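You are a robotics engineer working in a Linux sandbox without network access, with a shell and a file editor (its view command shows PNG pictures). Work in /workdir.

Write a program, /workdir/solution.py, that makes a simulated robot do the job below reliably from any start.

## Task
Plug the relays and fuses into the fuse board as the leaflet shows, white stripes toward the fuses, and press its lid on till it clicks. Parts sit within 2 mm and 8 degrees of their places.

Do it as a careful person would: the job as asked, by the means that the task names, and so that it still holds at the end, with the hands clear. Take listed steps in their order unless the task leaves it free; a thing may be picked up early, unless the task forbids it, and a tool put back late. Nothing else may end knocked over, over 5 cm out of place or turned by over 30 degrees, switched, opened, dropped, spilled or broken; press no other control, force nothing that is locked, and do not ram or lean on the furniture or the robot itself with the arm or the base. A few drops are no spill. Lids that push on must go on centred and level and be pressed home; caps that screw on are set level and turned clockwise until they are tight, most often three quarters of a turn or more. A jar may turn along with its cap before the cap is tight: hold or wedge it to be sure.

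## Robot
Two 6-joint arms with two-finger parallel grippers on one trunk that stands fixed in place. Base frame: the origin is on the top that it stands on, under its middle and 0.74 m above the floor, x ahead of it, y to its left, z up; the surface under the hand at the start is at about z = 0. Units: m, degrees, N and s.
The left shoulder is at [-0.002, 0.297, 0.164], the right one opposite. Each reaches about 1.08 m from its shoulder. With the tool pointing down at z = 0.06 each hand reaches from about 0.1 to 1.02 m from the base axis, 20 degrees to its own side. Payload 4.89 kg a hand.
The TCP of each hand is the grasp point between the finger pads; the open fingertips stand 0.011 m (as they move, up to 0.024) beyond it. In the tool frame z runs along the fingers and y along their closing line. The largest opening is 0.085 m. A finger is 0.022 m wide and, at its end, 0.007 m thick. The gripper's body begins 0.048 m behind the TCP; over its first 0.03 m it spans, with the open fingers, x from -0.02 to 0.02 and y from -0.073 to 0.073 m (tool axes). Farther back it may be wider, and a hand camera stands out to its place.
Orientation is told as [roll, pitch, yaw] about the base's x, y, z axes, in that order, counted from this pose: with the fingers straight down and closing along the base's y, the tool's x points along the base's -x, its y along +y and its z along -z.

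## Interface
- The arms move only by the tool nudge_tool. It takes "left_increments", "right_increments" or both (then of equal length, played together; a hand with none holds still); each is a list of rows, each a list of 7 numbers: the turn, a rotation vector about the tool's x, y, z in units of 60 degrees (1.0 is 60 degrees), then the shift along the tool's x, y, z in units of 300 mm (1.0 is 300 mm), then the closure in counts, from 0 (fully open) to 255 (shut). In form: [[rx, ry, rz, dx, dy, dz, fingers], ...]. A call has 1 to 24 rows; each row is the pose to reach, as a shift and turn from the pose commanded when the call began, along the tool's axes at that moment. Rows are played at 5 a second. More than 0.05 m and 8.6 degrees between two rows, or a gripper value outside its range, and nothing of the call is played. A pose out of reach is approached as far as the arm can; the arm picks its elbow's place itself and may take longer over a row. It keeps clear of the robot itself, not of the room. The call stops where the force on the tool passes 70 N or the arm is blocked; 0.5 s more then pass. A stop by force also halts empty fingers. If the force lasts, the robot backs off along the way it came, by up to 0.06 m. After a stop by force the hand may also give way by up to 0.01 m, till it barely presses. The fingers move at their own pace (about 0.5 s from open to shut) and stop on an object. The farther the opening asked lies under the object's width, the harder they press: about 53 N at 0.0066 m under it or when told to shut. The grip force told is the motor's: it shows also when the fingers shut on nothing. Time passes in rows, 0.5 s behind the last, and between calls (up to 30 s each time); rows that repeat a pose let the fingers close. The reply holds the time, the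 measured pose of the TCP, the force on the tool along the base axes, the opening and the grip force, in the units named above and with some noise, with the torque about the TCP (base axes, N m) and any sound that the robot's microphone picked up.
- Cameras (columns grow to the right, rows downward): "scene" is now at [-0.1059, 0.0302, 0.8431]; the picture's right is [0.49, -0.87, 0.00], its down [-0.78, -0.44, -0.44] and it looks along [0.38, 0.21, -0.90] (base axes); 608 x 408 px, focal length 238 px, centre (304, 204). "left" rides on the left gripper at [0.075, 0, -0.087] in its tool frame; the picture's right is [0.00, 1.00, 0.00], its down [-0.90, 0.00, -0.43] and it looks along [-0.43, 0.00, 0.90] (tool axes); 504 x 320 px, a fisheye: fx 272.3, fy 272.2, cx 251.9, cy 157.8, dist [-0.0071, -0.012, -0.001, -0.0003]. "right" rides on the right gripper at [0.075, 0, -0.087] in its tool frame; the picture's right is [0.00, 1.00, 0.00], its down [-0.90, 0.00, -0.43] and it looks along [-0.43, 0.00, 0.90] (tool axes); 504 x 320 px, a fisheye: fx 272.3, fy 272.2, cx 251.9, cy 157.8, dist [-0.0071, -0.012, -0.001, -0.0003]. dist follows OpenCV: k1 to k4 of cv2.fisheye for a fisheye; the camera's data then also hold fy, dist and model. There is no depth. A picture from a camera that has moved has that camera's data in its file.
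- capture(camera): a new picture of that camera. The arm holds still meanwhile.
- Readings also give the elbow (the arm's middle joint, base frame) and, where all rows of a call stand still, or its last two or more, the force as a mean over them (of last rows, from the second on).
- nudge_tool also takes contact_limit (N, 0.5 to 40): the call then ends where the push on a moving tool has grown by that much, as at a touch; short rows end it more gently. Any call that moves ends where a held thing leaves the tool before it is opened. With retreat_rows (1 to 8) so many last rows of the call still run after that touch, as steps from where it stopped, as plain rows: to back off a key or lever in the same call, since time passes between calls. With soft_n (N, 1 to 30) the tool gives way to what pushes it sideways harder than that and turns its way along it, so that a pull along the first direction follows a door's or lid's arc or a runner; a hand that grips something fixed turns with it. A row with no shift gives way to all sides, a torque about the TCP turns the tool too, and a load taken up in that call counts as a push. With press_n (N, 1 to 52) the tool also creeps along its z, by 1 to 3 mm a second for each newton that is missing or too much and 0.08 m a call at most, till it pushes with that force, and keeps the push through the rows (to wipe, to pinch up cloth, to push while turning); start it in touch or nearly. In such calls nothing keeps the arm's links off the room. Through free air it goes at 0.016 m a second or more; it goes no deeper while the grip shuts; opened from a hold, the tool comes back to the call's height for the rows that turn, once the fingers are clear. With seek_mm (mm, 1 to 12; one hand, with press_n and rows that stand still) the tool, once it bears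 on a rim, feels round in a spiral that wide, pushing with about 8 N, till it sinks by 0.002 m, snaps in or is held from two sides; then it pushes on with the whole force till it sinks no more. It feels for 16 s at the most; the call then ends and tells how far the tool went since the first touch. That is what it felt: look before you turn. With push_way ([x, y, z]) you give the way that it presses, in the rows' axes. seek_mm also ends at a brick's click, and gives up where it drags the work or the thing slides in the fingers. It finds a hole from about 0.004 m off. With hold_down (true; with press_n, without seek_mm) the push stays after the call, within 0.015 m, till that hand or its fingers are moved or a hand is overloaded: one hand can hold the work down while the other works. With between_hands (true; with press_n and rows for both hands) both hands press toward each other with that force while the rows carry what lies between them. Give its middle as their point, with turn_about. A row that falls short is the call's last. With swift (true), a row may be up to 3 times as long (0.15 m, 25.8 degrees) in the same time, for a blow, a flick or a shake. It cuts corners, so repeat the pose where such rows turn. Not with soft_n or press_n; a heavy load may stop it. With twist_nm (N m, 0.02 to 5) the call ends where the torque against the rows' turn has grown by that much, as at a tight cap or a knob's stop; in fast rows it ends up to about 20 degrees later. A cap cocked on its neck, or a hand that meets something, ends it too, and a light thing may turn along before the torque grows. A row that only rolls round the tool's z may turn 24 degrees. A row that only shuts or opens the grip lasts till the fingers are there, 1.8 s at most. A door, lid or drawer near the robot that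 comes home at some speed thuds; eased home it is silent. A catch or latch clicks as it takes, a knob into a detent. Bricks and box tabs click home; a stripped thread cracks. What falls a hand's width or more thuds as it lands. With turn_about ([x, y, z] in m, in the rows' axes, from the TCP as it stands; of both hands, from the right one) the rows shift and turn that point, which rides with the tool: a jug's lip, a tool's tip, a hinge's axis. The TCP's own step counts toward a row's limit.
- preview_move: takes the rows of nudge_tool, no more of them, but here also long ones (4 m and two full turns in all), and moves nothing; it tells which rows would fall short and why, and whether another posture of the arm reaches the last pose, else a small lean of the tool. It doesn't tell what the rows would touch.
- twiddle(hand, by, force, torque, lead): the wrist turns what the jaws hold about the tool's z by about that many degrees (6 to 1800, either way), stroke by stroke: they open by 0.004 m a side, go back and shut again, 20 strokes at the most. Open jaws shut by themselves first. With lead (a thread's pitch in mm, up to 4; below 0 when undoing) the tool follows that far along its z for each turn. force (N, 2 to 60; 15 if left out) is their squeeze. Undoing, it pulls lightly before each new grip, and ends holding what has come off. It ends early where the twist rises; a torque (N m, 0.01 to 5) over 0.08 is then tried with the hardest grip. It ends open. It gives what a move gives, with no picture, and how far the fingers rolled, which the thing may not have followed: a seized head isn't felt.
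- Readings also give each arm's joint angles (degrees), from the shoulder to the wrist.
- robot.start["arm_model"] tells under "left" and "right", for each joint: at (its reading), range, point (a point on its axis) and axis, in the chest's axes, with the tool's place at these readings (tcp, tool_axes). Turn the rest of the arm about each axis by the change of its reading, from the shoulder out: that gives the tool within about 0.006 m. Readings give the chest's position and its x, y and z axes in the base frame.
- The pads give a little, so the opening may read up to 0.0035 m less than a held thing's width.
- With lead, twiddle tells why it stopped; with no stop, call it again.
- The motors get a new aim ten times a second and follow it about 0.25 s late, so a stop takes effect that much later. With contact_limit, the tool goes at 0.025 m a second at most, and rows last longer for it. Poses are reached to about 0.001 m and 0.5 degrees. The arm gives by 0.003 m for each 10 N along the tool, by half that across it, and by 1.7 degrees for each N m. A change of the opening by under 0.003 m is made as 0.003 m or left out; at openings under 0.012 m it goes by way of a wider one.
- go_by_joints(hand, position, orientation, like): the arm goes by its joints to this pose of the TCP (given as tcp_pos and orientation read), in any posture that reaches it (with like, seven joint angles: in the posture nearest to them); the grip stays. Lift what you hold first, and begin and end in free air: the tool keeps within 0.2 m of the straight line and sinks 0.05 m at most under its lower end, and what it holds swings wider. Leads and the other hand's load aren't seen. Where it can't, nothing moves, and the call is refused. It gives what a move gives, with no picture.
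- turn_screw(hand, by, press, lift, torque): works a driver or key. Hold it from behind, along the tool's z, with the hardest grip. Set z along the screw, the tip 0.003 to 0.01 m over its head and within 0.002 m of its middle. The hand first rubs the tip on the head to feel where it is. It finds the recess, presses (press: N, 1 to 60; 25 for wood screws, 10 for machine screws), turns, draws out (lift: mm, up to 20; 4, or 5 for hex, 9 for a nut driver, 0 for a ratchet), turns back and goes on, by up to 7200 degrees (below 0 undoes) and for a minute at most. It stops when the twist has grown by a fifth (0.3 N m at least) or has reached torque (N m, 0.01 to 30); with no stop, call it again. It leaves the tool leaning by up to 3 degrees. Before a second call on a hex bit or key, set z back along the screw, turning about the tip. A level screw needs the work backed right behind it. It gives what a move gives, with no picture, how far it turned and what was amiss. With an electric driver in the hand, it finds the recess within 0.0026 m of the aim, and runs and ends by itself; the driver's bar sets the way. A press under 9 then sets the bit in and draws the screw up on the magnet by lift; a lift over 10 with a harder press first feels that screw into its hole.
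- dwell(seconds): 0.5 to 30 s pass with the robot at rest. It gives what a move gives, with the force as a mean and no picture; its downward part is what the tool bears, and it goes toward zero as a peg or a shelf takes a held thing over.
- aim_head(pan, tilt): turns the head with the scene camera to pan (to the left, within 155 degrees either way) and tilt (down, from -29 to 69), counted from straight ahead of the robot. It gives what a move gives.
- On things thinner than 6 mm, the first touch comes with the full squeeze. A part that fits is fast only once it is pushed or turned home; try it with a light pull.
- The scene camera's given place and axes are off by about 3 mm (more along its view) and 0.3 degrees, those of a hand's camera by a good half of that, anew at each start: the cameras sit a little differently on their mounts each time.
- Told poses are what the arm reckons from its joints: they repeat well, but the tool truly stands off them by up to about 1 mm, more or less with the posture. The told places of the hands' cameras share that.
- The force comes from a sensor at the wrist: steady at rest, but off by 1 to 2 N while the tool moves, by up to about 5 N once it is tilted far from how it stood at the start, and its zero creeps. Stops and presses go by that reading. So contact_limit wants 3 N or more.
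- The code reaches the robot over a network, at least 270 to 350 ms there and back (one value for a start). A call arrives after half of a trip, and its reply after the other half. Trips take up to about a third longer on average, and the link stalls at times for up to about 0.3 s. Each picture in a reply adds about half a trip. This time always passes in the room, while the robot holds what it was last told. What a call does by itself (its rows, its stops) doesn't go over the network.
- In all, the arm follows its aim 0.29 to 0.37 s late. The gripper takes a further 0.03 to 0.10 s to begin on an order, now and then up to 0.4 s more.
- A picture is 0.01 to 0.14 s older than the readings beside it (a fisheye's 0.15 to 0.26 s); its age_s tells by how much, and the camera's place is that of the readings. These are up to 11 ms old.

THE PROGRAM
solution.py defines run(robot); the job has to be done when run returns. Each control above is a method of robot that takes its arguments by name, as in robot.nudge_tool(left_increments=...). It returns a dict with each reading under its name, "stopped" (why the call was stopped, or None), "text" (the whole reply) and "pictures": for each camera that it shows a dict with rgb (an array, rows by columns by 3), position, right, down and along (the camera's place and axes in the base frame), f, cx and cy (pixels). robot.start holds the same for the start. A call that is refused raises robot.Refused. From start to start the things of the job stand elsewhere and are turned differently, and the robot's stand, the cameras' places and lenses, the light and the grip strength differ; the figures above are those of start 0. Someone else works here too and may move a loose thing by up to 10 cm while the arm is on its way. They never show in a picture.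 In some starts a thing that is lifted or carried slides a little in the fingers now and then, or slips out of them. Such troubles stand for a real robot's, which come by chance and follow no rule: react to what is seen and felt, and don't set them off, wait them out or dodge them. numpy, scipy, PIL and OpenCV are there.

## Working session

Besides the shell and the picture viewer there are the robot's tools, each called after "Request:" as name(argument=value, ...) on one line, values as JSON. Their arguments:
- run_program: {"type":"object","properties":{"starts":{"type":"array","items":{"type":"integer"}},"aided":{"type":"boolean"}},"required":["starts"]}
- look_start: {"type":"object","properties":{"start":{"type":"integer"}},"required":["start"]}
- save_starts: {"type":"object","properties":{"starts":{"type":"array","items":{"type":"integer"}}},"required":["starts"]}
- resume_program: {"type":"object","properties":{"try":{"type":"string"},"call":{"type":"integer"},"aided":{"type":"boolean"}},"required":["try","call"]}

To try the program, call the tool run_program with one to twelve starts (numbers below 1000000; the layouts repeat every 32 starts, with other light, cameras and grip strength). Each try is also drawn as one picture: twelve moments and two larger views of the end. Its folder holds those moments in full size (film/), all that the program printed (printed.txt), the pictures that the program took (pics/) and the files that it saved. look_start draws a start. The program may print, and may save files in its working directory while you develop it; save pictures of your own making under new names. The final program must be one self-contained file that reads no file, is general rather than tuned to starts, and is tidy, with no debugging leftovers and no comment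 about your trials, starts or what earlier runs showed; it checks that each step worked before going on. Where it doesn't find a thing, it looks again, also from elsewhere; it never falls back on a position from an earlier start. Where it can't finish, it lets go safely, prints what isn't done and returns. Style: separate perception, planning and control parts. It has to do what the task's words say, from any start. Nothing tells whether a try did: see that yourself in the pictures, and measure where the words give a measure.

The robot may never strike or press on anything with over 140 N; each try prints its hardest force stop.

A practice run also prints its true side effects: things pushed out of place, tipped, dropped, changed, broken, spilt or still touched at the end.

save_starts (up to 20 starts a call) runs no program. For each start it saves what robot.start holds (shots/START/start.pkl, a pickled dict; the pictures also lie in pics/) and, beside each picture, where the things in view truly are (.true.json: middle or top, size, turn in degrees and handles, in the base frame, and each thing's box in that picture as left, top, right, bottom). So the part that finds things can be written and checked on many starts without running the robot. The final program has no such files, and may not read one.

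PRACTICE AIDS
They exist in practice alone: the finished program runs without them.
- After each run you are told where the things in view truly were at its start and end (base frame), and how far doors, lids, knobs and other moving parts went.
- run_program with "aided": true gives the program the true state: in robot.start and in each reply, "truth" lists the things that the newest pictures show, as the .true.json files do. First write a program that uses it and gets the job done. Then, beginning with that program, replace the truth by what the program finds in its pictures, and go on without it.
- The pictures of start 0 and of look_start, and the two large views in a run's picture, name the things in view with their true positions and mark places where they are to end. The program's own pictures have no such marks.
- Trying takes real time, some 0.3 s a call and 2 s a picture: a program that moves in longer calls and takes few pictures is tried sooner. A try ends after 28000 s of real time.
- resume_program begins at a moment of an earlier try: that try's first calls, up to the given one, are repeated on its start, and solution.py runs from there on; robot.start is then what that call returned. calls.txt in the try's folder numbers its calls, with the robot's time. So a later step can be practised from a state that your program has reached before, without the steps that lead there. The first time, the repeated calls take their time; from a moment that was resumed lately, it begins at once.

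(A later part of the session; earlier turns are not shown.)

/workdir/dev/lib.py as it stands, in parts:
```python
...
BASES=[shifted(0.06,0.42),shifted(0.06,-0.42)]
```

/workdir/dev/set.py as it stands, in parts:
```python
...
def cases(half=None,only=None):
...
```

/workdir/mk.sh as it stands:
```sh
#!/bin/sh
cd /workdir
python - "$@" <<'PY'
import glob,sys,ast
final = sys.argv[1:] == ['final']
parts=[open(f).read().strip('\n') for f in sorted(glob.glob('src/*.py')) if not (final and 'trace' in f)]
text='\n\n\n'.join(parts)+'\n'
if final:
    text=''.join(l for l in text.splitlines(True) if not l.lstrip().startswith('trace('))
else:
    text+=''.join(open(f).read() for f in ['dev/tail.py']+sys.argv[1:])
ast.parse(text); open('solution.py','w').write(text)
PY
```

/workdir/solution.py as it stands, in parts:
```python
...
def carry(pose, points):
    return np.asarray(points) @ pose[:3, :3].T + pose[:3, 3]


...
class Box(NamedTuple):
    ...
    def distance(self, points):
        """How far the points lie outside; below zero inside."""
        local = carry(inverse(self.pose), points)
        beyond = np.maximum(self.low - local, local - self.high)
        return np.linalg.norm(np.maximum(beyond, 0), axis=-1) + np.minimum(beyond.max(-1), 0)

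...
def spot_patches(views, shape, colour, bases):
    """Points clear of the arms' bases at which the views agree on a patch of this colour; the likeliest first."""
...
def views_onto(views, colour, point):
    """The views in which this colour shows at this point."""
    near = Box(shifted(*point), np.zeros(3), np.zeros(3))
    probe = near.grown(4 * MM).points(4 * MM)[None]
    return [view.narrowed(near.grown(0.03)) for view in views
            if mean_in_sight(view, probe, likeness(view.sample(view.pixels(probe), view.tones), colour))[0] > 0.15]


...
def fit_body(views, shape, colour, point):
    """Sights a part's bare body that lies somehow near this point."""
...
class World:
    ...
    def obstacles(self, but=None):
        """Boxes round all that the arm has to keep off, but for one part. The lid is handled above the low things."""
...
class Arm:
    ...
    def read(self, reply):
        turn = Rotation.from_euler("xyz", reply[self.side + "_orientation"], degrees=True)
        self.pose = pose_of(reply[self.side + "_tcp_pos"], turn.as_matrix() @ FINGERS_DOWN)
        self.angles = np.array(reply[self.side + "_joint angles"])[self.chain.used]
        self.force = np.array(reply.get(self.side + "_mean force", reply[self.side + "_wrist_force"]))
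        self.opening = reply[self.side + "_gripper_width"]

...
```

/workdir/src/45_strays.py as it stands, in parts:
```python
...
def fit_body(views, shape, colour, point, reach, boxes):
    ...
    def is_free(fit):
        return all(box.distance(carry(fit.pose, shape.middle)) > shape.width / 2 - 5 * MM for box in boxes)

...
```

```bash
cd /workdir; cat src/70_job.py
```

```text
# ----------------------------------------------------------------------------
# Control: getting about, looking, taking and setting down
# ----------------------------------------------------------------------------

ROOMY, SNUG = 0.012, 0.008  # how much wider than a part the fingers are opened


class Hands:
    """The two arms, of which one works while the other stays parked."""

    def __init__(self, robot, world):
        self.world = world
        self.arms = {side: Arm(robot, side) for side in ("left", "right")}
        self.bases = [shifted(*arm.base) for arm in self.arms.values()]
        self.arm = None

    def route(self, goal, opening, then=(), but=None):
        """A clear path for the working arm to the goal, from which it also reaches `then`; or None."""
        arm = self.arm
        paths = routes(arm.chain, arm.aim, goal, hand_points(opening, arm.load), self.world.obstacles(but))
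        return next((path for path in paths if arm.reaches(path + list(then))), None)

    def travel(self, goal):
        path = self.route(goal, self.arm.opening, but=self.arm.load)
        if path is None:
            raise Trouble("there is no clear way for the arm")
        self.arm.follow(path)

    def park(self):
        if self.arm is not None:
            self.travel(self.arm.chain.links(READY)[0])
            self.arm.swing(FOLDED, PARKED)
            self.arm = None

    def use(self, side):
        if self.arm is not self.arms[side]:
            self.park()
            self.arm = self.arms[side]
            self.arm.swing(FOLDED, READY)

    def look_from(self, poses):
        """A picture from the first of these poses that the arm can get to, or None."""
        for pose in poses:
            path = self.route(pose, self.arm.opening)
            if path is not None:
                with contextlib.suppress(FellShort):
                    self.arm.follow(path)
                    return self.arm.look()
        return None

    def look_around(self, point, stations):
        """Pictures of a point from stations, each a turn from the arm's inward yaw and a distance."""
        self.arm.set_opening(WIDE_OPEN)
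        views = [self.look_from(views_of(point, self.arm.inward + turn + np.array([0, 20, -20]), distance))
                 for turn, distance in stations]
        if not any(views):
            raise OutOfReach("the arm can't get to where it would look from")
        return [view for view in views if view is not None]

    def sight(self, part, rise=0.0):
        """The part's exact pose, if it shows where it should be or up to `rise` above; else None."""
        views = self.look_around(carry(part.pose, part.shape.height * UP), [(-25, 0.08), (25, 0.07)])
        return measure([view.behind(self.world.screens(but=part)) for view in views], part, MM, rise)

    def look_down(self):
        """A picture of the whole bench, from high above it."""
        arm = self.arm
        arm.set_opening(WIDE_OPEN)
        self.travel(pose_of((0.34, arm.base[1] / 4, 0.68), FINGERS_DOWN) @ turned(z=90) @ inverse(arm.mount))
        return arm.look()

    def has_room(self, part, hold, play=SNUG, shunned=()):
        """Whether the arm can be at this hold on the part, with the fingers this much wider than it."""
        chain, hand = self.arm.chain, hand_points(part.width_in(hold) + play)
        return is_clear(chain, chain.solve(part.pose @ hold), hand, [*self.world.obstacles(but=part), *shunned])

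    def approach(self, part, hold, play=SNUG):
        """A path to just above this hold on the part, or None."""
        if not self.has_room(part, hold, play):
            return None
        return self.route(above(part) @ hold, part.width_in(hold) + play, [part.pose @ hold])

    def take(self, part, hold, play, path):
        """Goes along the path, looks where the part is exactly, and closes the fingers on it."""
        arm, width = self.arm, part.width_in(hold)
        trace("hold", part.colour, tilt_of(part.pose @ hold @ pose_of(axes=FINGERS_DOWN)), yaw_of(part.pose @ hold @ pose_of(axes=FINGERS_DOWN)))
        arm.set_opening(width + play)
        arm.follow(path)
        pose = measure([arm.look().behind(self.world.screens(but=part))], part, 4 * MM)
        if pose is None:
            raise Trouble("it is no longer where it was")
        part.pose = pose
        if gap_between(arm.aim, above(part) @ hold)[0] > 0.002:
            arm.slide(above(part) @ hold)
        if part.stands:
            arm.settle(pose @ hold, contact_limit=6)
        else:
            arm.alight(pose @ hold)
        miss = step_between(inverse(hold), inverse(arm.pose) @ pose)
        arm.set_opening(0)
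        if abs(arm.opening - width) > 0.002:
            raise Trouble("the fingers did not close on it")
        centred = miss * np.r_[1 - np.abs(hold[:3, 1]), np.abs(hold[:3, 1])]
        arm.load, arm.origin = replace(part, pose=inverse(hold) @ stepped(centred)), pose
        self.world.loose = [other for other in self.world.loose if other is not part]

    def grip(self, part, seat):
        """Grips a standing part in a way that also lets the arm set it down on the seat."""
        for play, hold in itertools.product((ROOMY, SNUG), holds_on(part, self.arm.base)):
            path = self.has_room(replace(part, pose=seat), hold) and self.approach(part, hold, play)
            if path:
                return self.take(part, hold, play, path)
        raise OutOfReach("the arm can't get a grip on it")

    def transfer(self, part, attitude, places, useful=lambda end: True):
        """A way to take a fallen part to one of the places, in this attitude: hold, path to it and end; or None."""
        fits = partial(self.has_room, shunned=robot_boxes(self.arm.base))
        ends = [replace(part, pose=place @ attitude) for place in places]
        holds = (hold for hold in holds_between(part, attitude) if fits(part, hold))
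        ways = ((hold, end) for hold in itertools.islice(holds, 20)
                for end in itertools.islice((end for end in ends if fits(hovering(end), hold) and useful(end)), 2))
        for hold, end in itertools.islice(ways, 12):
            path = self.approach(part, hold)
            if path and self.approach(hovering(end), hold):
                return hold, path, end
        return None

    def right(self, part, pocket):
        """Sets a fallen part upright: in this pocket, or with none on a free place. Gives it as it then is.

        Where one move won't do that, it is laid on its side at a place from which one will.
        """
        places, shape = self.world.free_places(self.bases), part.shape
        goal = (resting(shape, turned()), places) if pocket is None else (turned(), [pocket, pocket @ turned(z=180)])
        leads_on = cache(lambda end: self.transfer(end, *goal))
        for aim in [goal] + [(resting(shape, side), places, leads_on) for side in SIDES]:
            way = self.transfer(part, *aim)
            if way is not None:
                hold, path, end = way
                trace("transfer", end.pose[:3, 3] * 1e3, end.pose[2, :3], tilt_of(end.pose @ hold @ pose_of(axes=FINGERS_DOWN)))
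                self.take(part, hold, SNUG, path)
                return self.set_down(end.pose)
        raise OutOfReach("the arm can't get a grip on it where it fell")

    def bring_over(self, seat, clearance):
        """Carries the load to above the seat and looks whether it slid. Gives the tool's pose for seating it."""
        arm = self.arm
        arm.rise(arm.load.shape.pins + 0.008, pace=0.005)
        self.travel(shifted(z=clearance) @ seat @ inverse(arm.load.pose))
        if not arm.holds():
            raise Trouble("it slipped out of the fingers")
        pose = arm.pose @ arm.load.pose
        arm.load.pose = inverse(arm.pose) @ shifted(z=-slide_of(arm.look(), replace(arm.load, pose=pose))) @ pose
        return seat @ inverse(arm.load.pose)

    def enter(self, goal, depth, force):
        """Sets the load into an opening of this depth. Only where it is in does it give way to a push."""
        arm = self.arm
        rim = goal[2, 3] + depth
        arm.settle(shifted(z=depth + 0.002) @ goal, pace=0.008)
        arm.push(rim, 12)
        touch = arm.height

        def entered():
            return arm.clicked or touch - arm.height > 0.9 * MM or rim - arm.height > 3.8 * MM

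        if not entered():
            arm.push(touch, 22)
        if not entered():
            arm.seek(force)
        if not entered():
            raise Trouble("it does not find its way in")

    def press_home(self, goal):
        arm = self.arm
        for force in (18, 28, 38, 48, 56):
            was_clicked = arm.clicked
            if was_clicked and arm.height - goal[2, 3] < 0.6 * MM:
                break
            arm.push(goal[2, 3], force)
            if was_clicked or arm.force[2] > 50:
                break
        arm.ease()
        if not arm.clicked and not (arm.height - goal[2, 3] < MM and arm.stands_pull()):
            raise Trouble("it does not click home")

    def let_go(self, pose):
        """Opens the fingers and draws them off the load, which stays at this pose. Gives it as a part."""
        arm = self.arm
        part, arm.load = replace(arm.load, pose=pose), None
        arm.set_opening(arm.opening + SNUG)
        arm.rise(0.03, pace=0.01)
        return part

    def plug(self, socket):
        """Pushes the load home in the socket, lets go of it and checks that it sits there. Gives it as a part."""
        arm, seat = self.arm, self.arm.board @ socket.place
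        arm.clicked, goal = False, seat @ inverse(arm.load.pose)
        if gap_between(arm.pose, goal)[0] > socket.depth - MM:
            goal = self.bring_over(seat, socket.depth + (0.035 if socket.shape == LID else 0.012))
            self.enter(goal, socket.depth, 45 if socket.shape in (RELAY, LID) else 31)
        self.press_home(goal)
        part = self.let_go(seat)
        if measure([arm.look().behind(self.world.screens())], part, MM) is None and self.sight(part) is None:
            raise Trouble("it does not show in its place")
        return part

    def set_down(self, seat):
        """Sets the load down in a pocket or on a level top. Gives it as a part."""
        arm, pins = self.arm, self.arm.load.shape.pins
        arm.clicked, goal = False, self.bring_over(seat, pins + 0.012)
        if pins and any(box.distance(carry(seat, -pins / 2 * UP)) < 0 for box in self.world.obstacles()):
            self.enter(goal, pins, 12)
            arm.push(goal[2, 3], 2)
            arm.ease()
        else:
            arm.alight(goal)
        return self.let_go(seat)

    def clear(self):
        """After a trouble: puts back what is still held, and draws the fingers off whatever they were at.

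        What has once failed to go back is lowered onto whatever is under it.
        """
        arm = self.arm
        if arm is None:
            return
        arm.aim = arm.pose
        if arm.load is not None and arm.holds():
            origin, arm.origin = arm.origin, None
            if origin is not None:
                self.set_down(origin)
            else:
                arm.lower()
        arm.load = None
        if arm.height < 0.12:
            arm.set_opening(arm.opening + 0.006)
            arm.rise(0.04, pace=0.01)


# ----------------------------------------------------------------------------
# The job
# ----------------------------------------------------------------------------

HEAD_AIMS = ((0, 69), (20, 62), (-20, 62))
LOOK_TURNS = (0, 0, 60, -60, 0)  # one for each attempt at a step


class Job:
    """The steps of the job, and how to go on after a trouble."""

    def __init__(self, robot):
        self.robot = robot
        self.world = World()
        self.hands = Hands(robot, self.world)
        self.scene_error = np.eye(4)
        self.pockets, self.strays = {}, {}
        self.muddled, self.retries = False, 0

    def overview(self, source):
        """A view of the whole bench: from the head at an aim, or from high up with the camera of one side's hand."""
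        if source in self.hands.arms:
            self.hands.use(source)
            return self.hands.look_down()
        self.hands.park()
        self.robot.aim_head(pan=source[0], tilt=source[1])
        view = View(self.robot.capture(camera="scene")["pictures"]["scene"])
        view.pose = inverse(self.scene_error) @ view.pose
        return view

    def survey(self):
        """Finds the large things, from one place after the other. Each further attempt begins elsewhere."""
        sources, found, poses = HEAD_AIMS + tuple(self.hands.arms), {}, self.world.poses
        for source in sources[self.retries:] + sources[:self.retries]:
            found = find_things(self.overview(source), self.hands.bases, poses.get(BOARD), source in HEAD_AIMS) | found
            poses.update(found)
            if all(thing in found for thing in (BOARD, LID, *BLOCKS)) and LEAFLET in poses:
                break
        self.world.loose = []

    def measure_board(self):
        """Finds the board's slots with the working arm's camera, and how far off the scene camera is."""
        arm, poses = self.hands.arm, self.world.poses
        board = self.world.pose_of(BOARD)
        views = self.hands.look_around(carry(board, BOARD.height * UP),
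                                       [(-2 * arm.inward, 0.08), (-arm.inward, 0.08), (0, 0.1), (0, 0.05)])
        top, correction, support = calibrate([view.behind(self.world.screens()) for view in views], board)
        if support < 0.75:
            del poses[BOARD]
            raise Trouble("the board's slots don't show where they should")
        arm.board, arm.mount = top, arm.mount @ correction
        error = shifted(*board[:2, 3] - top[:2, 3])
        self.scene_error = error @ self.scene_error
        poses.update({thing: inverse(error) @ pose for thing, pose in poses.items()})
        poses[BOARD] = top @ shifted(z=-BOARD.height)

    def with_either_arm(self, pose, step):
        """Does a step at this pose with the arm that reaches across to it, or else with the other."""
        sides = ("right", "left") if pose[1, 3] > 0 else ("left", "right")
        for side in sides:
            self.hands.use(side)
            if self.hands.arm.board is None:
                self.measure_board()
            try:
                return step()
            except OutOfReach:
                if side == sides[-1]:
                    raise

    def look_at(self, thing, height, model):
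        """Measures a block or the lid with a hand camera, and gives the pictures."""
        pose, turn = self.world.pose_of(thing), LOOK_TURNS[self.retries]
        views = self.with_either_arm(pose, lambda: self.hands.look_around(
            carry(self.world.poses[thing], height * UP), [(turn - 25, 0.12), (turn + 25, 0.1)]))
        fit = fit_outline(views, model, self.world.poses[thing])
        trace("locate", fit.pose[:2, 3] * 1e3, yaw_of(fit.pose), fit.support)
        if fit.support < 0.5:
            raise Trouble("it is no longer where it was")
        self.world.poses[thing] = fit.pose
        return views

    def find_in_block(self, socket):
        """A part for this socket from those that stand in its block; None if one of its kind is astray."""
        world, block = self.world, block_of(socket)
        if not any(part.suits(socket) for part in world.loose):
            views = self.look_at(block, block.shape.height, outline_model(block.shape))
            world.loose = [part for part in read_pockets(views, block, world.poses[block]) if part is not None]
            trace("parts", [(p.colour, round(p.shape.length * 1e3), round(yaw_of(p.pose))) for p in world.loose])
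        if self.retries:
            world.loose = [part for part in world.loose if not part.suits(socket) or self.hands.sight(part) is not None]
        if sum(part.suits(socket) for part in world.loose + world.seated) < number_like(socket):
            return None
        part = next(part for part in world.loose if part.suits(socket))
        self.pockets[socket] = inverse(world.poses[block]) @ part.pose
        return part

    def seek_stray(self, socket, last_seen):
        """Seeks the socket's part along the way from where it was last seen to the board, and measures it."""
        def look(points, turns, distance):
            stations = [(LOOK_TURNS[self.retries] / 2 + turn, distance) for turn in turns]
            return [view.behind(self.world.solids())
                    for point in points for view in self.hands.look_around(point, stations)]

        shape, colour, boxes = socket.shape, socket.colour, self.world.obstacles()
        wide = look(np.linspace(last_seen[:3, 3], self.world.pose_of(BOARD)[:3, 3], 3), (-35, 35), 0.16)
        for point in spot_patches(wide, shape, colour, self.hands.bases):
            rough = fit_body(wide, shape, colour, point, 0.015, boxes)
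            trace("patch", point * 1e3, rough.score)
            if rough.score > 1.1:
                point = carry(rough.pose, shape.middle)
                close = look([point], (-75, -25, 25, 75), 0.08)
                fine = fit_body(close, shape, colour, point, 0.0, boxes)
                trace("stray", fine.score)
                if rough.score + fine.score > 2.55:
                    return fit_stray(close, Part(shape, colour, fine.pose), boxes)
        raise Trouble("it is nowhere to be seen")

    def recover(self, socket):
        """Finds a part that has fallen and gets it to stand: a relay on its pins, a fuse in its pocket."""
        block = self.world.pose_of(block_of(socket))
        if not self.retries or not (socket.shape.keyed or socket in self.pockets):
            raise Trouble("it is not in its block")
        pocket = None if socket.shape.keyed else block @ self.pockets[socket]
        last_seen = self.strays.get(socket, block)
        part = self.with_either_arm(last_seen, lambda: self.seek_stray(socket, last_seen))
        for _ in range(4):
            trace("lies", part.middle * 1e3, part.pose[2, :3])
            self.strays[socket] = part.pose
            if part.stands:
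                return part
            part = self.with_either_arm(block, lambda: self.hands.right(part, pocket))
        raise Trouble("it does not come to stand")

    def find_fallen_lid(self):
        """Seeks the lid along its way to the board."""
        pose = self.world.pose_of(LID)
        way = [pose, *straight(pose, self.world.pose_of(BOARD), 6)]
        stations = [(-share * self.hands.arm.inward, 0.16) for share in (0, 0.5, 1, 1.5)]
        fit = fit_fallen_lid(self.hands.look_around(carry(way[3], LID.height * UP), stations), way)
        trace("fallen lid", carry(fit.pose, 0.032 * UP), yaw_of(fit.pose), tilt_of(fit.pose), fit.support)
        if fit.support < 0.45:
            raise Trouble("it is nowhere to be seen")
        self.world.poses[LID] = fit.pose

    def find_lid(self):
        try:
            self.look_at(LID, LID.height, lid_model)
        except Trouble:
            if not self.retries:
                raise
            self.with_either_arm(self.world.pose_of(LID), self.find_fallen_lid)
        return Part(LID, LID_SOCKET.colour, self.world.poses[LID])

    def find_in_socket(self, socket):
        """The part that a broken-off attempt has left standing in this socket, or None."""
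        def step():
            seat = self.hands.arm.board @ socket.place
            return self.hands.sight(Part(socket.shape, socket.colour, seat), socket.depth)

        pose = self.with_either_arm(self.world.pose_of(BOARD), step) if self.retries else None
        return None if pose is None else Part(socket.shape, socket.colour, pose)

    def fill(self, socket):
        """Finds the socket's part, takes it there and pushes it home."""
        def grip():
            seat = self.hands.arm.board @ socket.place
            if not part.shape.keyed and part.pose[:3, 0] @ seat[:3, 0] < 0:
                part.pose = part.pose @ turned(z=180)
            self.hands.grip(part, seat)

        part = self.find_in_socket(socket)
        if part is None:
            part = self.find_lid() if socket.shape == LID else self.find_in_block(socket) or self.recover(socket)
        self.with_either_arm(part.pose, grip)
        self.world.seat(self.hands.plug(socket))

    def attempt(self, name, step, *arguments):
        """Does a step. After a trouble it frees the hand, looks anew at the bench and tries again."""
        trace("step", name)
        for retries in range(len(LOOK_TURNS)):
            self.retries = retries
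            try:
                if self.muddled:
                    self.hands.clear()
                    self.survey()
                    self.muddled = False
                step(*arguments)
                return True
            except (Trouble, self.robot.Refused) as trouble:
                trace("TROUBLE", trouble)
                self.muddled, reason = True, trouble
        print(f"Not done: {name} ({reason}).")
        return False

    def begin(self):
        for arm in self.hands.arms.values():
            arm.stow()

    def run(self):
        if not self.attempt("the job", self.begin):
            return
        filled = []
        for sockets in (RELAY_SOCKETS, FUSE_SOCKETS, [LID_SOCKET]):
            if LID_SOCKET in sockets and not all(filled):
                print("Not done: the lid (parts are missing under it).")
                break
            self.attempt("looking over the bench", self.survey)
            filled += [self.attempt(f"the {socket.name}", self.fill, socket) for socket in sockets]
        self.attempt("parking the arm", self.hands.park)


def run(robot):
    Job(robot).run()
```

```bash
cd /workdir; cat dev/two.sh dev/set.py dev/w5.py dev/w6.py; cat dev/e2e.py dev/mke2e.sh dev/e2erep.sh; ls /tmp/fit_*.pkl | wc -l; df -h /workdir /tmp | cat
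```

```text
#!/bin/sh
cd /workdir; (OMP_NUM_THREADS=1 timeout 1500 python $1 0 $2 > /tmp/a.txt 2>&1 &  OMP_NUM_THREADS=1 timeout 1500 python $1 1 $2 > /tmp/b.txt 2>&1; wait); sort /tmp/a.txt /tmp/b.txt
exec(open('/workdir/dev/lib.py').read())
import time
SHAPES={round(s.length,4):s for s in (RELAY,LARGE_FUSE,SMALL_FUSE)}
KEYS={'board':BOARD,'lid':LID,'relays':RELAY_BLOCK,'fuses':FUSE_BLOCK}
def unpack(p,cam,tool,op):
    v=View(dict(p,rgb=cv2.imdecode(p['rgb'],1)),cam,[b.grown(MM).at(tool) for b in finger_boxes(op)]); v.tool=tool; return v
def cases(half=None,only=None):
    fs=sorted(glob.glob('/workdir/tmp/set/*.pkl'))
    if only: fs=[f for f in fs if re_.search(only,os.path.basename(f)[:-4]+' '+load(f)['id'])]
    for f in fs if half is None else fs[int(half)::2]:
        s=load(f); w=World(); s['key']=os.path.basename(f)[:-4]
        w.poses={KEYS.get(k,k):v for k,v in s['world']['poses'].items()}
        w.loose,w.seated=([Part(SHAPES[round(a,4)],b,c) for a,b,c in s['world'][k]] for k in ('loose','seated'))
        s['world']=w; s['shape']=SHAPES[round(s['length'],4)]
        s['views']=lambda kind,s=s: [unpack(*x).behind(s['world'].solids()) for x in s[kind]]
        yield s
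import re as re_
exec(open('/workdir/dev/set.py').read())
F={}
def centre(p,shape): return carry(p,(0,0,(shape.height-shape.pins)/2))
for s in cases(sys.argv[1],sys.argv[2] if len(sys.argv)>2 else None):
    T=[]; W=s['views']('wide'); V=s['views']('close'); c=np.array(s['truth']['centre']); t0=time.time(); B=s['world'].obstacles(); sh,co=s['shape'],s['colour']; p=None
    for i,q in enumerate(spot_patches(W,sh,co,BASES)):
        if np.linalg.norm((q-c)[:2])>0.04: continue
        f=fit_body(W,sh,co,q,0.015,B); T.append('%d: %.2f'%(i,f.score))
        if f.score>1.1:
            if not V: p=Part(sh,co,f.pose); T.append('wide only'); break
            g=fit_body(V,sh,co,carry(f.pose,sh.middle),0.0,B); T.append('+%.2f'%g.score)
            if f.score+g.score>2.55: p=fit_stray(V,Part(sh,co,g.pose),B); break
    F[s['key']]=None if p is None or not V else p.pose
    print(s['key'],s['id'],s['truth']['centre'],s['truth']['tilt'],None if p is None else ((centre(p.pose,p.shape)-c)*1e3).round(1),p and round(tilt_of(p.pose)),' '.join(T),'%.0f s'%(time.time()-t0),flush=True)
    pickle.dump(F,open('/tmp/fit_%s.pkl'%sys.argv[1],'wb'))
exec(open('/workdir/dev/set.py').read())
F={**load('/tmp/fit_0.pkl'),**load('/tmp/fit_1.pkl')}
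class Fake:
    def __init__(s,start): s.start=start
def trace(*w):
    if w[0]=='transfer': T.append('%s up %s tilt %.0f'%(w[1].round(),w[2].round(1),w[3]))
for s in cases(sys.argv[1],sys.argv[2] if len(sys.argv)>2 else None):
    if F.get(s['key']) is None: continue
    t0=time.time(); T=[]; h=Hands(Fake(s['start']),s['world']); part=Part(s['shape'],s['colour'],F[s['key']])
    if part.stands or s['origin'] is None: print(s['key'],s['id'],'stands' if part.stands else 'no origin'); continue
    calls=[0]
    def reaches(self,poses): calls[0]+=1; return True
    Arm.reaches=reaches
    h.take=lambda part,hold,play,path: T.append('pick %.0f%s'%(tilt_of(part.pose@hold@pose_of(axes=FINGERS_DOWN)),'xyz'[np.abs(hold[:3,1]).argmax()]))
    h.set_down=lambda pose: Part(part.shape,part.colour,pose)
    for side in (('right','left') if s['shape'].keyed else ('left','right')):
        h.arm=h.arms[side]; h.arm.aim=h.arm.chain.links(READY)[0]; h.arm.opening=0.085
        try:
            for _ in range(4):
                if not part.stands: part=h.right(part,None if s['shape'].keyed else np.array(s['origin']))
            break
        except OutOfReach: T.append(side+' NO')
    print(s['key'],s['id'],s['truth']['centre'],s['truth']['tilt'],T,calls,'%.0f s'%(time.time()-t0),flush=True)

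# ---- injected drops (development only)
_RNG = np.random.default_rng()
_CUR = {}
_RELAYS, _FUSES = __CHANCE__
def inject_drop(self, goal, share):
    arm = self.arm
    path = self.route(goal, arm.opening, but=arm.load)
    k = min(int(share * (len(path) - 2)), 19)
    path = path[:k + 3]
    rows = arm.rows(path + path[-1:] * 2)
    arm.closure = float(255 * (1 - (arm.opening + 0.012) / WIDE_OPEN))
    for row in rows[arm.side + '_increments'][k:]: row[6] = arm.closure
    arm.read(arm.robot.nudge_tool(**rows)); arm.aim = path[-1]
    trace('INJECT drop', arm.load.colour, arm.load.shape.length, share, k, path[k][:3, 3])
_travel = Hands.travel
def travel(self, goal):
    if self.arm.load is None or not _CUR.get('drop'):
        return _travel(self, goal)
    _CUR['drop'] = False
    inject_drop(self, goal, _RNG.uniform(0.15, 0.95))
    raise Trouble('injected')
Hands.travel = travel
_fill = Job.fill
_DROPS = [RELAY_SOCKETS[i] for i in _RNG.choice(4, _RELAYS, replace=False)] + [FUSE_SOCKETS[i] for i in _RNG.choice(8, _FUSES, replace=False)]
def fill(self, socket):
    if len(_LOG) > 800:
        raise SystemError('enough')
    if not self.retries:
        _CUR['drop'] = socket in _DROPS
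    _fill(self, socket)
    trace('SEATED', socket.name, self.retries)
Job.fill = fill
#!/bin/sh
cd /workdir; sed "s/__CHANCE__/$1/" dev/e2e.py > tmp/e2e_now.py; ./mk.sh tmp/e2e_now.py
#!/bin/sh
cd /workdir/runs
for d in $1*; do echo "== $d"; grep -E "INJECT|TROUBLE|SEATED.* [1-9]$|lies|transfer|REPLY|Traceback|Error|^real" $d/trace.txt | grep -v -E "TROUBLE injected|REPLY .* None" | cut -c1-${2:-150}; done
2
Filesystem      Size  Used Avail Use% Mounted on
/dev/vda        252G  4.0G   78G   5% /
/dev/vda        252G  4.0G   78G   5% /
```

```bash
cd /workdir; cat dev/tail.py dev/inj.py dev/mkinj.sh dev/rep.sh; ls runs | tail -20; du -sh runs tmp
```

```text
# ---- development harness
import pickle, time, traceback
np.set_printoptions(precision=2, suppress=True, linewidth=200)
_LOG = []
_OUT = []
def trace(*what):
    _OUT.append('[%d] ' % len(_LOG) + ' '.join('%.3f' % w if isinstance(w, (float, np.floating)) and abs(w) > 0.1 else '%.4f' % w if isinstance(w, (float, np.floating)) else str(w) for w in what))
class _Recorder:
    def __init__(self, robot):
        self.robot, self.start, self.Refused = robot, robot.start, robot.Refused
    def __getattr__(self, name):
        def call(**kw):
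            began = time.time()
            try:
                reply = getattr(self.robot, name)(**kw)
            except self.Refused as e:
                _LOG.append((name, kw, str(e))); trace('REFUSED', name, str(e)[:200]); raise
            kept = dict(reply, real=time.time() - began, clock=began)
            if kept.get('pictures'):
                kept['pictures'] = {c: dict(p, rgb=cv2.imencode('.png', p['rgb'])[1]) for c, p in kept['pictures'].items()}
            _LOG.append((name, kw, kept))
            tail = reply['text'].split('head pan')[-1].split('\n')[1:] if 'head pan' in reply['text'] else []
            tail = [l for l in tail if not l.startswith('stops so far')]
            if reply['stopped'] or (tail and tail != ['heard: snap']): trace('REPLY', name, reply['stopped'], tail)
            return reply
        return call
_run = run
def run(robot):
    began = time.time()
    try:
        _run(_Recorder(robot))
    except Exception:
        _OUT.append(traceback.format_exc()); print(traceback.format_exc()[-300:])
    finally:
        pickle.dump((robot.start, _LOG), open('log.pkl', 'wb'))
        open('trace.txt', 'w').write('\n'.join(_OUT) + '\nreal %.0f s\n' % (time.time() - began))

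# ---- fault injection (development only)
_CUR = {'name': None, 'tries': 0}
PLAN = __PLAN__
def _mode():
    return PLAN.get(_CUR['name'], ('', 0)) if _CUR['tries'] == 0 else ('', 0)
_fill = Job.fill
def fill(self, socket):
    _CUR.update(name=socket.name, tries=self.retries)
    if _mode()[0]: trace('INJECT', socket.name, _mode())
    return _fill(self, socket)
Job.fill = fill
_grip = Hands.grip
def grip(self, part, seat):
    mode, size = _mode()
    arm = self.arm
    if mode == 'E':
        part.pose = shifted(*np.array(size) * MM) @ part.pose
        if part.shape == LID: self.world.poses[LID] = part.pose
    if mode in ('A', 'B'):
        settle = arm.settle
        arm.settle = lambda goal, **kw: settle(shifted(z=size * MM) @ goal, **kw)
        try: _grip(self, part, seat)
        finally: del arm.settle
        arm.load.pose = inverse(arm.pose) @ shifted(z=size * MM) @ arm.pose @ arm.load.pose
    else:
        _grip(self, part, seat)
Hands.grip = grip
_slide_of = slide_of
def slide_of(view, part):
    s = _slide_of(view, part)
    return 0.0 if _mode()[0] == 'B' else s
_enter = Hands.enter
def enter(self, goal, depth, force):
    mode, size = _mode()
    if mode == 'C' and force > 20:
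        goal = shifted(*np.array(size) * MM) @ goal
    if mode == 'D' and force > 20:
        self.arm.settle(shifted(z=depth + 0.002) @ goal, pace=0.008)
        self.arm.push(goal[2, 3] + depth - size * MM, 0)
        self.arm.set_opening(self.arm.opening + 0.008)
        self.arm.load = None
        raise Trouble('injected: let go early')
    return _enter(self, goal, depth, force)
Hands.enter = enter
#!/bin/sh
cd /workdir; python - "$1" <<'PY'
import sys
open('tmp/inj_now.py','w').write(open('dev/inj.py').read().replace('__PLAN__',sys.argv[1]))
PY
./mk.sh tmp/inj_now.py
#!/bin/sh
# summary of a batch's traces
cd /workdir/runs
grep -H -E "TROUBLE|seek \[|REFUSED|Traceback|Error" $1*/trace.txt | sed 's/.trace.txt//' | cut -c1-130
grep -H " slide " $1*/trace.txt | awk '{ if ($3>1.6 || $3<-1.6) printf "%s %s; ", $1, $3 }' | sed 's/.trace.txt//g; s/[0-9]*_start//g'; echo
036_start115
036_start116
036_start117
036_start118
037_start119
037_start120
037_start121
037_start122
038_start123
038_start124
038_start125
038_start126
038_start127
038_start128
038_start129
038_start130
038_start131
038_start132
038_start133
038_start134
2.3G	runs
267M	tmp
```

```bash
cd /workdir; cp final_v3.py solution.py; cat > dev/y1.py <<'EOF'
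exec(open('/workdir/dev/set.py').read())
def centre(p,shape): return carry(p,(0,0,(shape.height-shape.pins)/2))
for s in cases(sys.argv[1],sys.argv[2] if len(sys.argv)>2 else None):
    W=s['views']('wide'); V=s['views']('close'); c=np.array(s['truth']['centre']); B=s['world'].obstacles(); sh,co=s['shape'],s['colour']
    print(s['key'],s['id'],c,s['truth']['tilt'],'dist',np.sort([b.distance(c) for b in B])[:3]*1e3, int(np.argmin([b.distance(c) for b in B])), len(W),len(V))
    for i,q in enumerate(spot_patches(W,sh,co,BASES)):
        if np.linalg.norm((q-c)[:2])>0.04: continue
        f=fit_body(W,sh,co,q,0.015,[])
        print(s['key'],'  patch',i,q*1e3,'views',len(views_onto(W,co,q)),'score %.2f'%f.score, None if f.pose is None else (carry(f.pose,sh.middle)-c)*1e3, None if f.pose is None else min(b.distance(carry(f.pose,sh.middle)) for b in B)*1e3)
        if f.pose is not None and V:
            g=fit_body(V,sh,co,carry(f.pose,sh.middle),0,[])
            print(s['key'],'    fine views',len(views_onto(V,co,carry(f.pose,sh.middle))),'score %.2f'%g.score, None if g.pose is None else (carry(g.pose,sh.middle)-c)*1e3, None if g.pose is None else min(b.distance(carry(g.pose,sh.middle)) for b in B)*1e3)
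EOF
dev/two.sh dev/y1.py '^(a09|a38|a39|a43|37_01|37_12|a28) '
```

```text
37_01     fine views 4 score 1.44 [-6.932 -1.539  0.718] 4.718085806063227
37_01     fine views 4 score 1.45 [-7.002 -1.631  0.571] 4.57118678550078
37_01   patch 0 [ 180. -250.   23.] views 4 score 1.36 [-6.711 -7.526 -7.647] -3.6467601243526295
37_01   patch 1 [ 185. -225.   56.] views 2 score 1.35 [-6.859  1.828  5.17 ] 9.169782160931888
37_01   patch 2 [ 165. -270.    4.] views 1 score 0.00 None None
37_01 119:large orange fuse [ 0.187 -0.246  0.022] 90 dist [ 4.    28.731 35.794] 9 6 4
37_12   patch 0 [140. 220.   4.] views 5 score 0.80 [  3.445 -13.655   3.58 ] 39.92591006906546
37_12   patch 4 [140. 195.  32.] views 4 score 0.83 [ -0.135 -12.431   2.489] 38.535139142358
37_12 121:grey relay [0.144 0.217 0.019] 0 dist [34.525 44.053 44.711] 8 6 0
a09     fine views 4 score 1.36 [ 6.207  2.505 -0.003] 6.892167786364201
a09     fine views 4 score 1.37 [ 6.069  2.53  -0.244] 6.906542434188257
a09   patch 1 [205. 330.   4.] views 4 score 1.19 [5.923 2.478 0.198] 6.841876355772769
a09   patch 2 [200. 305.  32.] views 4 score 1.30 [5.562 1.043 1.187] 5.382057947577734
a09 114:grey relay [0.203 0.33  0.014] 90 dist [ 5.744 71.705 89.946] 10 6 4
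a28     fine views 0 score 0.00 None None
a28     fine views 4 score 0.99 [-1.607  0.219  6.007] 21.003438079272303
a28     fine views 4 score 1.08 [-0.644  1.766  6.69 ] 21.686485478569697
a28   patch 0 [ 75. 210.  32.] views 6 score 1.53 [-1.431  1.659  5.951] 20.94756068542813
a28   patch 5 [ 90. 190.  56.] views 6 score 1.36 [-1.483  1.264  5.854] 20.851236315793166
a28   patch 6 [ 85. 235.  14.] views 5 score 1.16 [  7.327  12.329 -36.705] 3.7082077510107565
a28 116:grey relay [0.08  0.207 0.033] 25 dist [14.997 42.663 63.632] 8 6 4
a38     fine views 0 score 0.00 None None
a38     fine views 1 score 0.00 None None
a38   patch 1 [80. 15. 14.] views 4 score 1.28 [-6.073 -6.773  7.862] -9.773190704288046
a38   patch 8 [45. 30. 56.] views 2 score 1.11 [-20.331   1.285  56.673] -1.7148439737598096
a38 117:black relay [0.076 0.027 0.014] 90 dist [-3.    28.    46.472] 0 6 4
a39     fine views 1 score 0.00 None None
a39   patch 0 [60. 55. 14.] views 4 score 1.56 [2.137 5.984 0.457] 7.90619859144602
a39 118:black relay [0.052 0.047 0.014] 90 dist [ 4.    17.    24.024] 1 6 4
a43     fine views 0 score 0.00 None None
a43     fine views 4 score 1.15 [ 0.759 12.256 -6.539] -2.5136563337599465
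a43   patch 0 [140. -40.  44.] views 5 score 1.17 [ 0.639 13.209 -6.823] -2.7980419564991585
a43   patch 4 [115. -45.  14.] views 2 score 1.86 [ -7.289   2.926 -48.078] 4.044861029779732
a43 118:large blue fuse [ 0.137 -0.046  0.044] 90 dist [ 4.027 12.027 18.88 ] 4 6 4
```

```bash
cd /workdir; sed -i 's|> shape.width / 2 - 5 \* MM for box in boxes)|> shape.width / 3 - 4 * MM for box in boxes)|' src/45_strays.py; grep -n "shape.width / 3" src/45_strays.py; cat dev/lib.py | head -30; ./mk.sh; time dev/two.sh dev/w6.py
```

```text
60:        return all(box.distance(carry(fit.pose, shape.middle)) > shape.width / 3 - 4 * MM for box in boxes)
import glob,pickle,sys,os
_src=''.join(open(f).read() for f in sorted(glob.glob('/workdir/src/*.py')))
exec(compile(_src,'all','exec'))
np.set_printoptions(precision=3,suppress=True,linewidth=170)
def load(p): return pickle.load(open(p,'rb'))
def pic(p):
    d=load(p if p.endswith('.pkl') else p+'.pkl'); return list(d['pictures'].values())[0]
def draw(view,edges,pose,sc=4,box=None,gain=1.3):
    e=edges.where(view.in_sight(carry(pose,edges.point))); px=view.pixels(carry(pose,e.point))
    if box is None:
        lo=np.maximum(px.min(0).astype(int)-15,0); hi=px.max(0).astype(int)+15
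    else: lo,hi=np.array(box[:2]),np.array(box[2:])
    im=(255*(view.rgb[lo[1]:hi[1],lo[0]:hi[0],::-1]/255)**(1/gain)).astype(np.uint8)
    im=cv2.resize(im,None,fx=sc,fy=sc,interpolation=cv2.INTER_CUBIC)
    for p in ((px-lo+0.5)*sc-0.5): cv2.circle(im,(int(round(p[0]*16)),int(round(p[1]*16))),14,(255,0,255),-1,cv2.LINE_AA,4)
    return im[::-1,::-1].copy() if view.bend is not None else im
def sheet(ims,cols,path,size=None):
    h=max(i.shape[0] for i in ims); w=max(i.shape[1] for i in ims)
    if size: w,h=size; ims=[cv2.resize(i,None,fx=min(w/i.shape[1],h/i.shape[0])*.999,fy=min(w/i.shape[1],h/i.shape[0])*.999,interpolation=cv2.INTER_AREA) for i in ims]
    ims=[np.pad(i,((0,h-i.shape[0]),(0,w-i.shape[1]),(0,0))) for i in ims]
    while len(ims)%cols: ims.append(ims[0]*0)
    cv2.imwrite(path,np.vstack([np.hstack(ims[i:i+cols]) for i in range(0,len(ims),cols)]))
BASES=[shifted(0.06,0.42),shifted(0.06,-0.42)]
37_00 119:green relay [0.013, 0.232, 0.032] 90 ['[340. 127.  14.] up [ 0. -1.  0.] tilt 0', 'pick 0x', '[  60. -210.   11.] up [0. 0. 1.] tilt 45', 'pick 45x'] [6] 1 s
37_01 119:large orange fuse [0.187, -0.246, 0.022] 90 ['[ 141. -210.    4.] up [0. 1. 0.] tilt 0', 'pick 0z', '[ 197. -244.   18.] up [0. 0. 1.] tilt 45', 'pick 45x'] [6] 4 s
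37_02 119:large yellow fuse [0.188, -0.025, 0.044] 90 ['left NO', 'right NO'] [0] 2 s
37_03 119:large blue fuse [0.158, -0.071, 0.044] 90 ['[  49. -210.    4.] up [0. 1. 0.] tilt 30', 'pick 30x', '[ 193. -282.   18.] up [0. 0. 1.] tilt 45', 'pick 45x'] [6] 1 s
37_04 119:small red fuse [0.229, -0.22, 0.021] 90 ['[  54. -210.    3.] up [0. 1. 0.] tilt 0', 'pick 0x', '[ 189. -320.   18.] up [0. 0. 1.] tilt 30', 'pick 60x'] [6] 1 s
37_05 119:small yellow fuse [0.176, -0.127, 0.005] 83 ['left NO', 'right NO'] [0] 1 s
37_06 120:green relay stands
37_07 120:large orange fuse [0.168, -0.231, 0.022] 90 ['[ 348. -202.    4.] up [0. 1. 0.] tilt 15', 'pick 15z', '[ 143. -241.   18.] up [0. 0. 1.] tilt 30', 'pick 60x'] [6] 3 s
37_08 120:large green fuse [0.22, -0.236, 0.028] 111 ['[ 340. -199.    4.] up [0. 1. 0.] tilt 15', 'pick 31x', '[ 229. -286.   18.] up [0. 0. 1.] tilt 45', 'pick 45x'] [6] 1 s
37_09 120:large yellow fuse [0.267, -0.229, 0.004] 90 ['[ 201. -215.   18.] up [0. 0. 1.] tilt 45', 'pick 45x'] [2] 0 s
37_10 120:large blue fuse [0.132, -0.325, 0.004] 90 ['[  49. -210.    4.] up [0. 1. 0.] tilt 15', 'pick 15x', '[ 241. -324.   18.] up [0. 0. 1.] tilt 45', 'pick 45x'] [6] 1 s
37_11 120:small blue fuse [0.206, -0.169, 0.009] 180 ['[ 340. -146.   10.] up [-1.  0.  0.] tilt 45', 'pick 45y', '[ 270. -233.   18.] up [0. 0. 1.] tilt 45', 'pick 45y'] [6] 6 s
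37_13 121:green relay [0.213, 0.132, 0.023] 157 ['[ 340. -267.   14.] up [1. 0. 0.] tilt 45', 'pick 23y', '[ 102. -219.   29.] up [0. 0. 1.] tilt 60', 'pick 30y'] [6] 2 s
37_15 121:large yellow fuse [0.157, -0.055, 0.044] 90 ['left NO', 'right NO'] [0] 2 s
37_16 121:small yellow fuse [0.316, -0.136, 0.003] 90 ['[  94. -220.   21.] up [0. 1. 0.] tilt 0', 'pick 0x', '[ 136. -227.   18.] up [0. 0. 1.] tilt 30', 'pick 60x'] [6] 2 s
37_18 122:large green fuse [0.171, -0.145, 0.004] 90 ['[  49. -210.    4.] up [ 0. -1.  0.] tilt 0', 'pick 0z', '[ 250. -280.   18.] up [0. 0. 1.] tilt 45', 'pick 45x'] [6] 2 s
37_19 122:large red fuse [0.135, -0.14, 0.005] 79 ['[  71. -210.    4.] up [ 0. -1.  0.] tilt 45', 'pick 45x', '[ 154. -194.   18.] up [0. 0. 1.] tilt 60', 'pick 30x'] [6] 1 s
37_20 122:large yellow fuse [0.291, -0.062, 0.01] 90 ['[122. 218.   4.] up [0. 1. 0.] tilt 60', 'pick 36z', '[ 224. -209.   18.] up [0. 0. 1.] tilt 45', 'pick 45x'] [6] 1 s
37_21 122:large blue fuse [0.211, -0.129, 0.007] 90 ['[301. 226.  48.] up [0. 1. 0.] tilt 30', 'pick 19z', '[ 181. -266.   18.] up [0. 0. 1.] tilt 30', 'pick 60x'] [6] 8 s
37_22 122:small blue fuse [0.25, -0.138, 0.003] 90 ['[ 37. 129.  21.] up [0. 1. 0.] tilt 0', 'pick 0x', '[ 210. -173.   18.] up [0. 0. 1.] tilt 30', 'pick 60x'] [6] 1 s
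38_00 123:black relay [0.192, 0.121, 0.018] 90 ['[ 340. -293.   14.] up [ 0. -1.  0.] tilt 0', 'pick 12z', '[ 340. -280.   11.] up [0. 0. 1.] tilt 45', 'pick 45x'] [6] 3 s
38_01 123:large green fuse [0.156, -0.246, 0.024] 71 ['[ 351. -280.    4.] up [ 0. -1.  0.] tilt 15', 'pick 6x', '[ 152. -302.   18.] up [0. 0. 1.] tilt 45', 'pick 45x'] [6] 2 s
38_03 125:black relay [0.067, 0.126, 0.032] 90 ['[ 270. -280.   11.] up [0. 0. 1.] tilt 45', 'pick 45x'] [2] 0 s
38_04 125:large green fuse [0.069, -0.237, 0.022] 90 ['left NO', '[ 278. -218.    4.] up [ 0. -1.  0.] tilt 45', 'pick 45x', '[  85. -222.   18.] up [0. 0. 1.] tilt 45', 'pick 45x'] [6] 16 s
38_05 126:large orange fuse [0.173, -0.255, 0.022] 90 ['[  49. -210.    4.] up [ 0. -1.  0.] tilt 0', 'pick 0x', '[ 169. -260.   18.] up [0. 0. 1.] tilt 45', 'pick 45x'] [6] 2 s
38_06 127:small blue fuse [0.215, -0.19, 0.021] 90 ['[  54. -210.    3.] up [0. 1. 0.] tilt 0', 'pick 0x', '[ 208. -175.   18.] up [0. 0. 1.] tilt 30', 'pick 60x'] [6] 1 s
38_07 128:small yellow fuse [0.091, -0.165, 0.027] 180 ['[ 264. -280.   10.] up [-1.  0.  0.] tilt 45', 'pick 45y', '[ 114. -237.   18.] up [0. 0. 1.] tilt 60', 'pick 30y'] [6] 4 s
38_08 129:black relay stands
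38_09 131:black relay [0.079, 0.114, 0.014] 90 ['[ 340. -127.   14.] up [0. 1. 0.] tilt 0', 'pick 0x', '[  60. -210.   11.] up [0. 0. 1.] tilt 45', 'pick 45x'] [6] 1 s
38_11 132:large blue fuse [0.099, -0.095, 0.004] 90 ['left NO', 'right NO'] [8] 17 s
a00 113:black relay [-0.002, 0.154, 0.014] 90 ['[ 279. -289.   14.] up [ 0. -1.  0.] tilt 15', 'pick 15x', '[ 270. -280.   11.] up [0. 0. 1.] tilt 45', 'pick 45x'] [6] 1 s
a01 113:green relay [0.333, 0.031, 0.014] 90 ['[ 270. -280.   11.] up [0. 0. 1.] tilt 45', 'pick 45y'] [2] 0 s
a03 113:large orange fuse [0.029, -0.176, 0.033] 90 ['[  34. -179.   18.] up [0. 0. 1.] tilt 60', 'pick 30y'] [2] 0 s
a05 113:large red fuse [0.01, -0.093, 0.004] 90 ['[ 281. -280.    4.] up [0. 1. 0.] tilt 30', 'pick 30x', '[  13. -147.   18.] up [0. 0. 1.] tilt 45', 'pick 45x'] [6] 2 s
a07 113:large blue fuse [0.082, -0.067, 0.004] 90 ['left NO', '[ 262. -272.    4.] up [0. 1. 0.] tilt 0', 'pick 0z', '[  54. -211.   18.] up [-0. -0.  1.] tilt 45', 'pick 45x'] [6] 12 s
a10 114:green relay [0.014, 0.257, 0.014] 90 ['[ 331. -271.   14.] up [1. 0. 0.] tilt 0', 'pick 0y', '[ 209. -266.   29.] up [0. 0. 1.] tilt 60', 'pick 30y'] [6] 2 s
a11 114:black relay [0.184, 0.18, 0.014] 90 ['right NO', '[ 200. -256.   32.] up [0. 1. 0.] tilt 60', 'pick 60z', '[  60. -210.   11.] up [0. 0. 1.] tilt 45', 'pick 45x'] [6] 3 s
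a12 114:large orange fuse [0.176, -0.238, 0.022] 90 ['[  49. -210.    4.] up [0. 1. 0.] tilt 0', 'pick 0x', '[ 181. -243.   18.] up [ 0. -0.  1.] tilt 45', 'pick 45x'] [6] 2 s
a19 115:black relay stands
a22 115:black relay [0.13, 0.191, 0.014] 90 ['[ 261. -271.   14.] up [1. 0. 0.] tilt 0', 'pick 0y', '[ 270. -280.   11.] up [0. 0. 1.] tilt 60', 'pick 30y'] [6] 3 s
a23 115:large green fuse [0.059, -0.075, 0.004] 90 ['[ 192. -202.    4.] up [0. 1. 0.] tilt 15', 'pick 15z', '[  88. -296.   18.] up [ 0. -0.  1.] tilt 30', 'pick 60x'] [6] 6 s
a24 115:large red fuse [0.058, -0.183, 0.033] 90 ['[  27. -182.   18.] up [-0.  0.  1.] tilt 45', 'pick 45y'] [2] 0 s
a25 115:small red fuse [0.189, -0.19, 0.003] 90 ['left NO', '[ 266. -276.   10.] up [-1.  0.  0.] tilt 30', 'pick 60z', '[  28. -297.   18.] up [0. 0. 1.] tilt 60', 'pick 30y'] [6] 20 s
a26 115:small yellow fuse [0.123, -0.142, 0.003] 90 ['[ 196. -206.    3.] up [0. 1. 0.] tilt 45', 'pick 45x', '[  88. -258.   18.] up [-0. -0.  1.] tilt 30', 'pick 60x'] [6] 2 s
a27 116:black relay [0.159, 0.134, 0.014] 90 ['[ 270. -293.   14.] up [-1.  0.  0.] tilt 0', 'pick 0y', '[ 270. -280.   11.] up [0. 0. 1.] tilt 60', 'pick 30y'] [6] 1 s
a29 116:green relay [0.095, -0.024, 0.014] 90 ['[ 257. -280.   14.] up [1. 0. 0.] tilt 15', 'pick 15y', '[ 156. -242.   29.] up [0. 0. 1.] tilt 60', 'pick 30y'] [6] 1 s
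a31 116:large red fuse [0.09, 0.011, 0.004] 90 ['left NO', 'right NO'] [0] 2 s
a32 116:large yellow fuse [0.297, -0.158, 0.017] 180 ['[ 36. 189.  22.] up [0. 1. 0.] tilt 45', 'pick 45x', '[ 190. -238.   18.] up [ 0. -0.  1.] tilt 30', 'pick 60x'] [6] 1 s
a33 116:large blue fuse [-0.004, -0.089, 0.004] 90 ['[ 120. -253.   18.] up [ 0. -0.  1.] tilt 45', 'pick 45x'] [2] 0 s
a34 116:small blue fuse [0.261, -0.228, 0.009] 180 ['[ 40. 189.  21.] up [0. 1. 0.] tilt 60', 'pick 30x', '[ 202. -202.   18.] up [ 0. -0.  1.] tilt 30', 'pick 60x'] [6] 1 s
a35 116:small red fuse [0.107, -0.296, 0.021] 90 ['[ 52. 189.  21.] up [ 0. -1.  0.] tilt 15', 'pick 15x', '[ 108. -290.   18.] up [-0.  0.  1.] tilt 30', 'pick 60x'] [6] 1 s
a36 117:grey relay stands
a37 117:green relay stands
a40 118:black relay [0.259, 0.113, 0.019] 180 ['[ 81. 136.  32.] up [-1.  0.  0.] tilt 60', 'pick 30y', '[340.  70.  11.] up [0. 0. 1.] tilt 45', 'pick 45y'] [8] 1 s
a42 118:large red fuse [0.035, -0.079, 0.004] 90 ['[ 82. 124.  22.] up [0. 1. 0.] tilt 30', 'pick 30x', '[  12. -165.   18.] up [0. 0. 1.] tilt 30', 'pick 60x'] [6] 3 s
a46 118:small yellow fuse [0.161, -0.184, 0.003] 90 ['[257. 171.  54.] up [-1.  0.  0.] tilt 60', 'pick 30z', '[  99. -207.   18.] up [-0. -0.  1.] tilt 45', 'pick 45y'] [6] 4 s
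real	1m21.959s
user	2m37.054s
sys	0m0.339s
```

```bash
cd /workdir; rm -rf src_v4c; cp -r src src_v4c; dev/mke2e.sh "1, 1"; wc -l solution.py
```

```text
1949 solution.py
```

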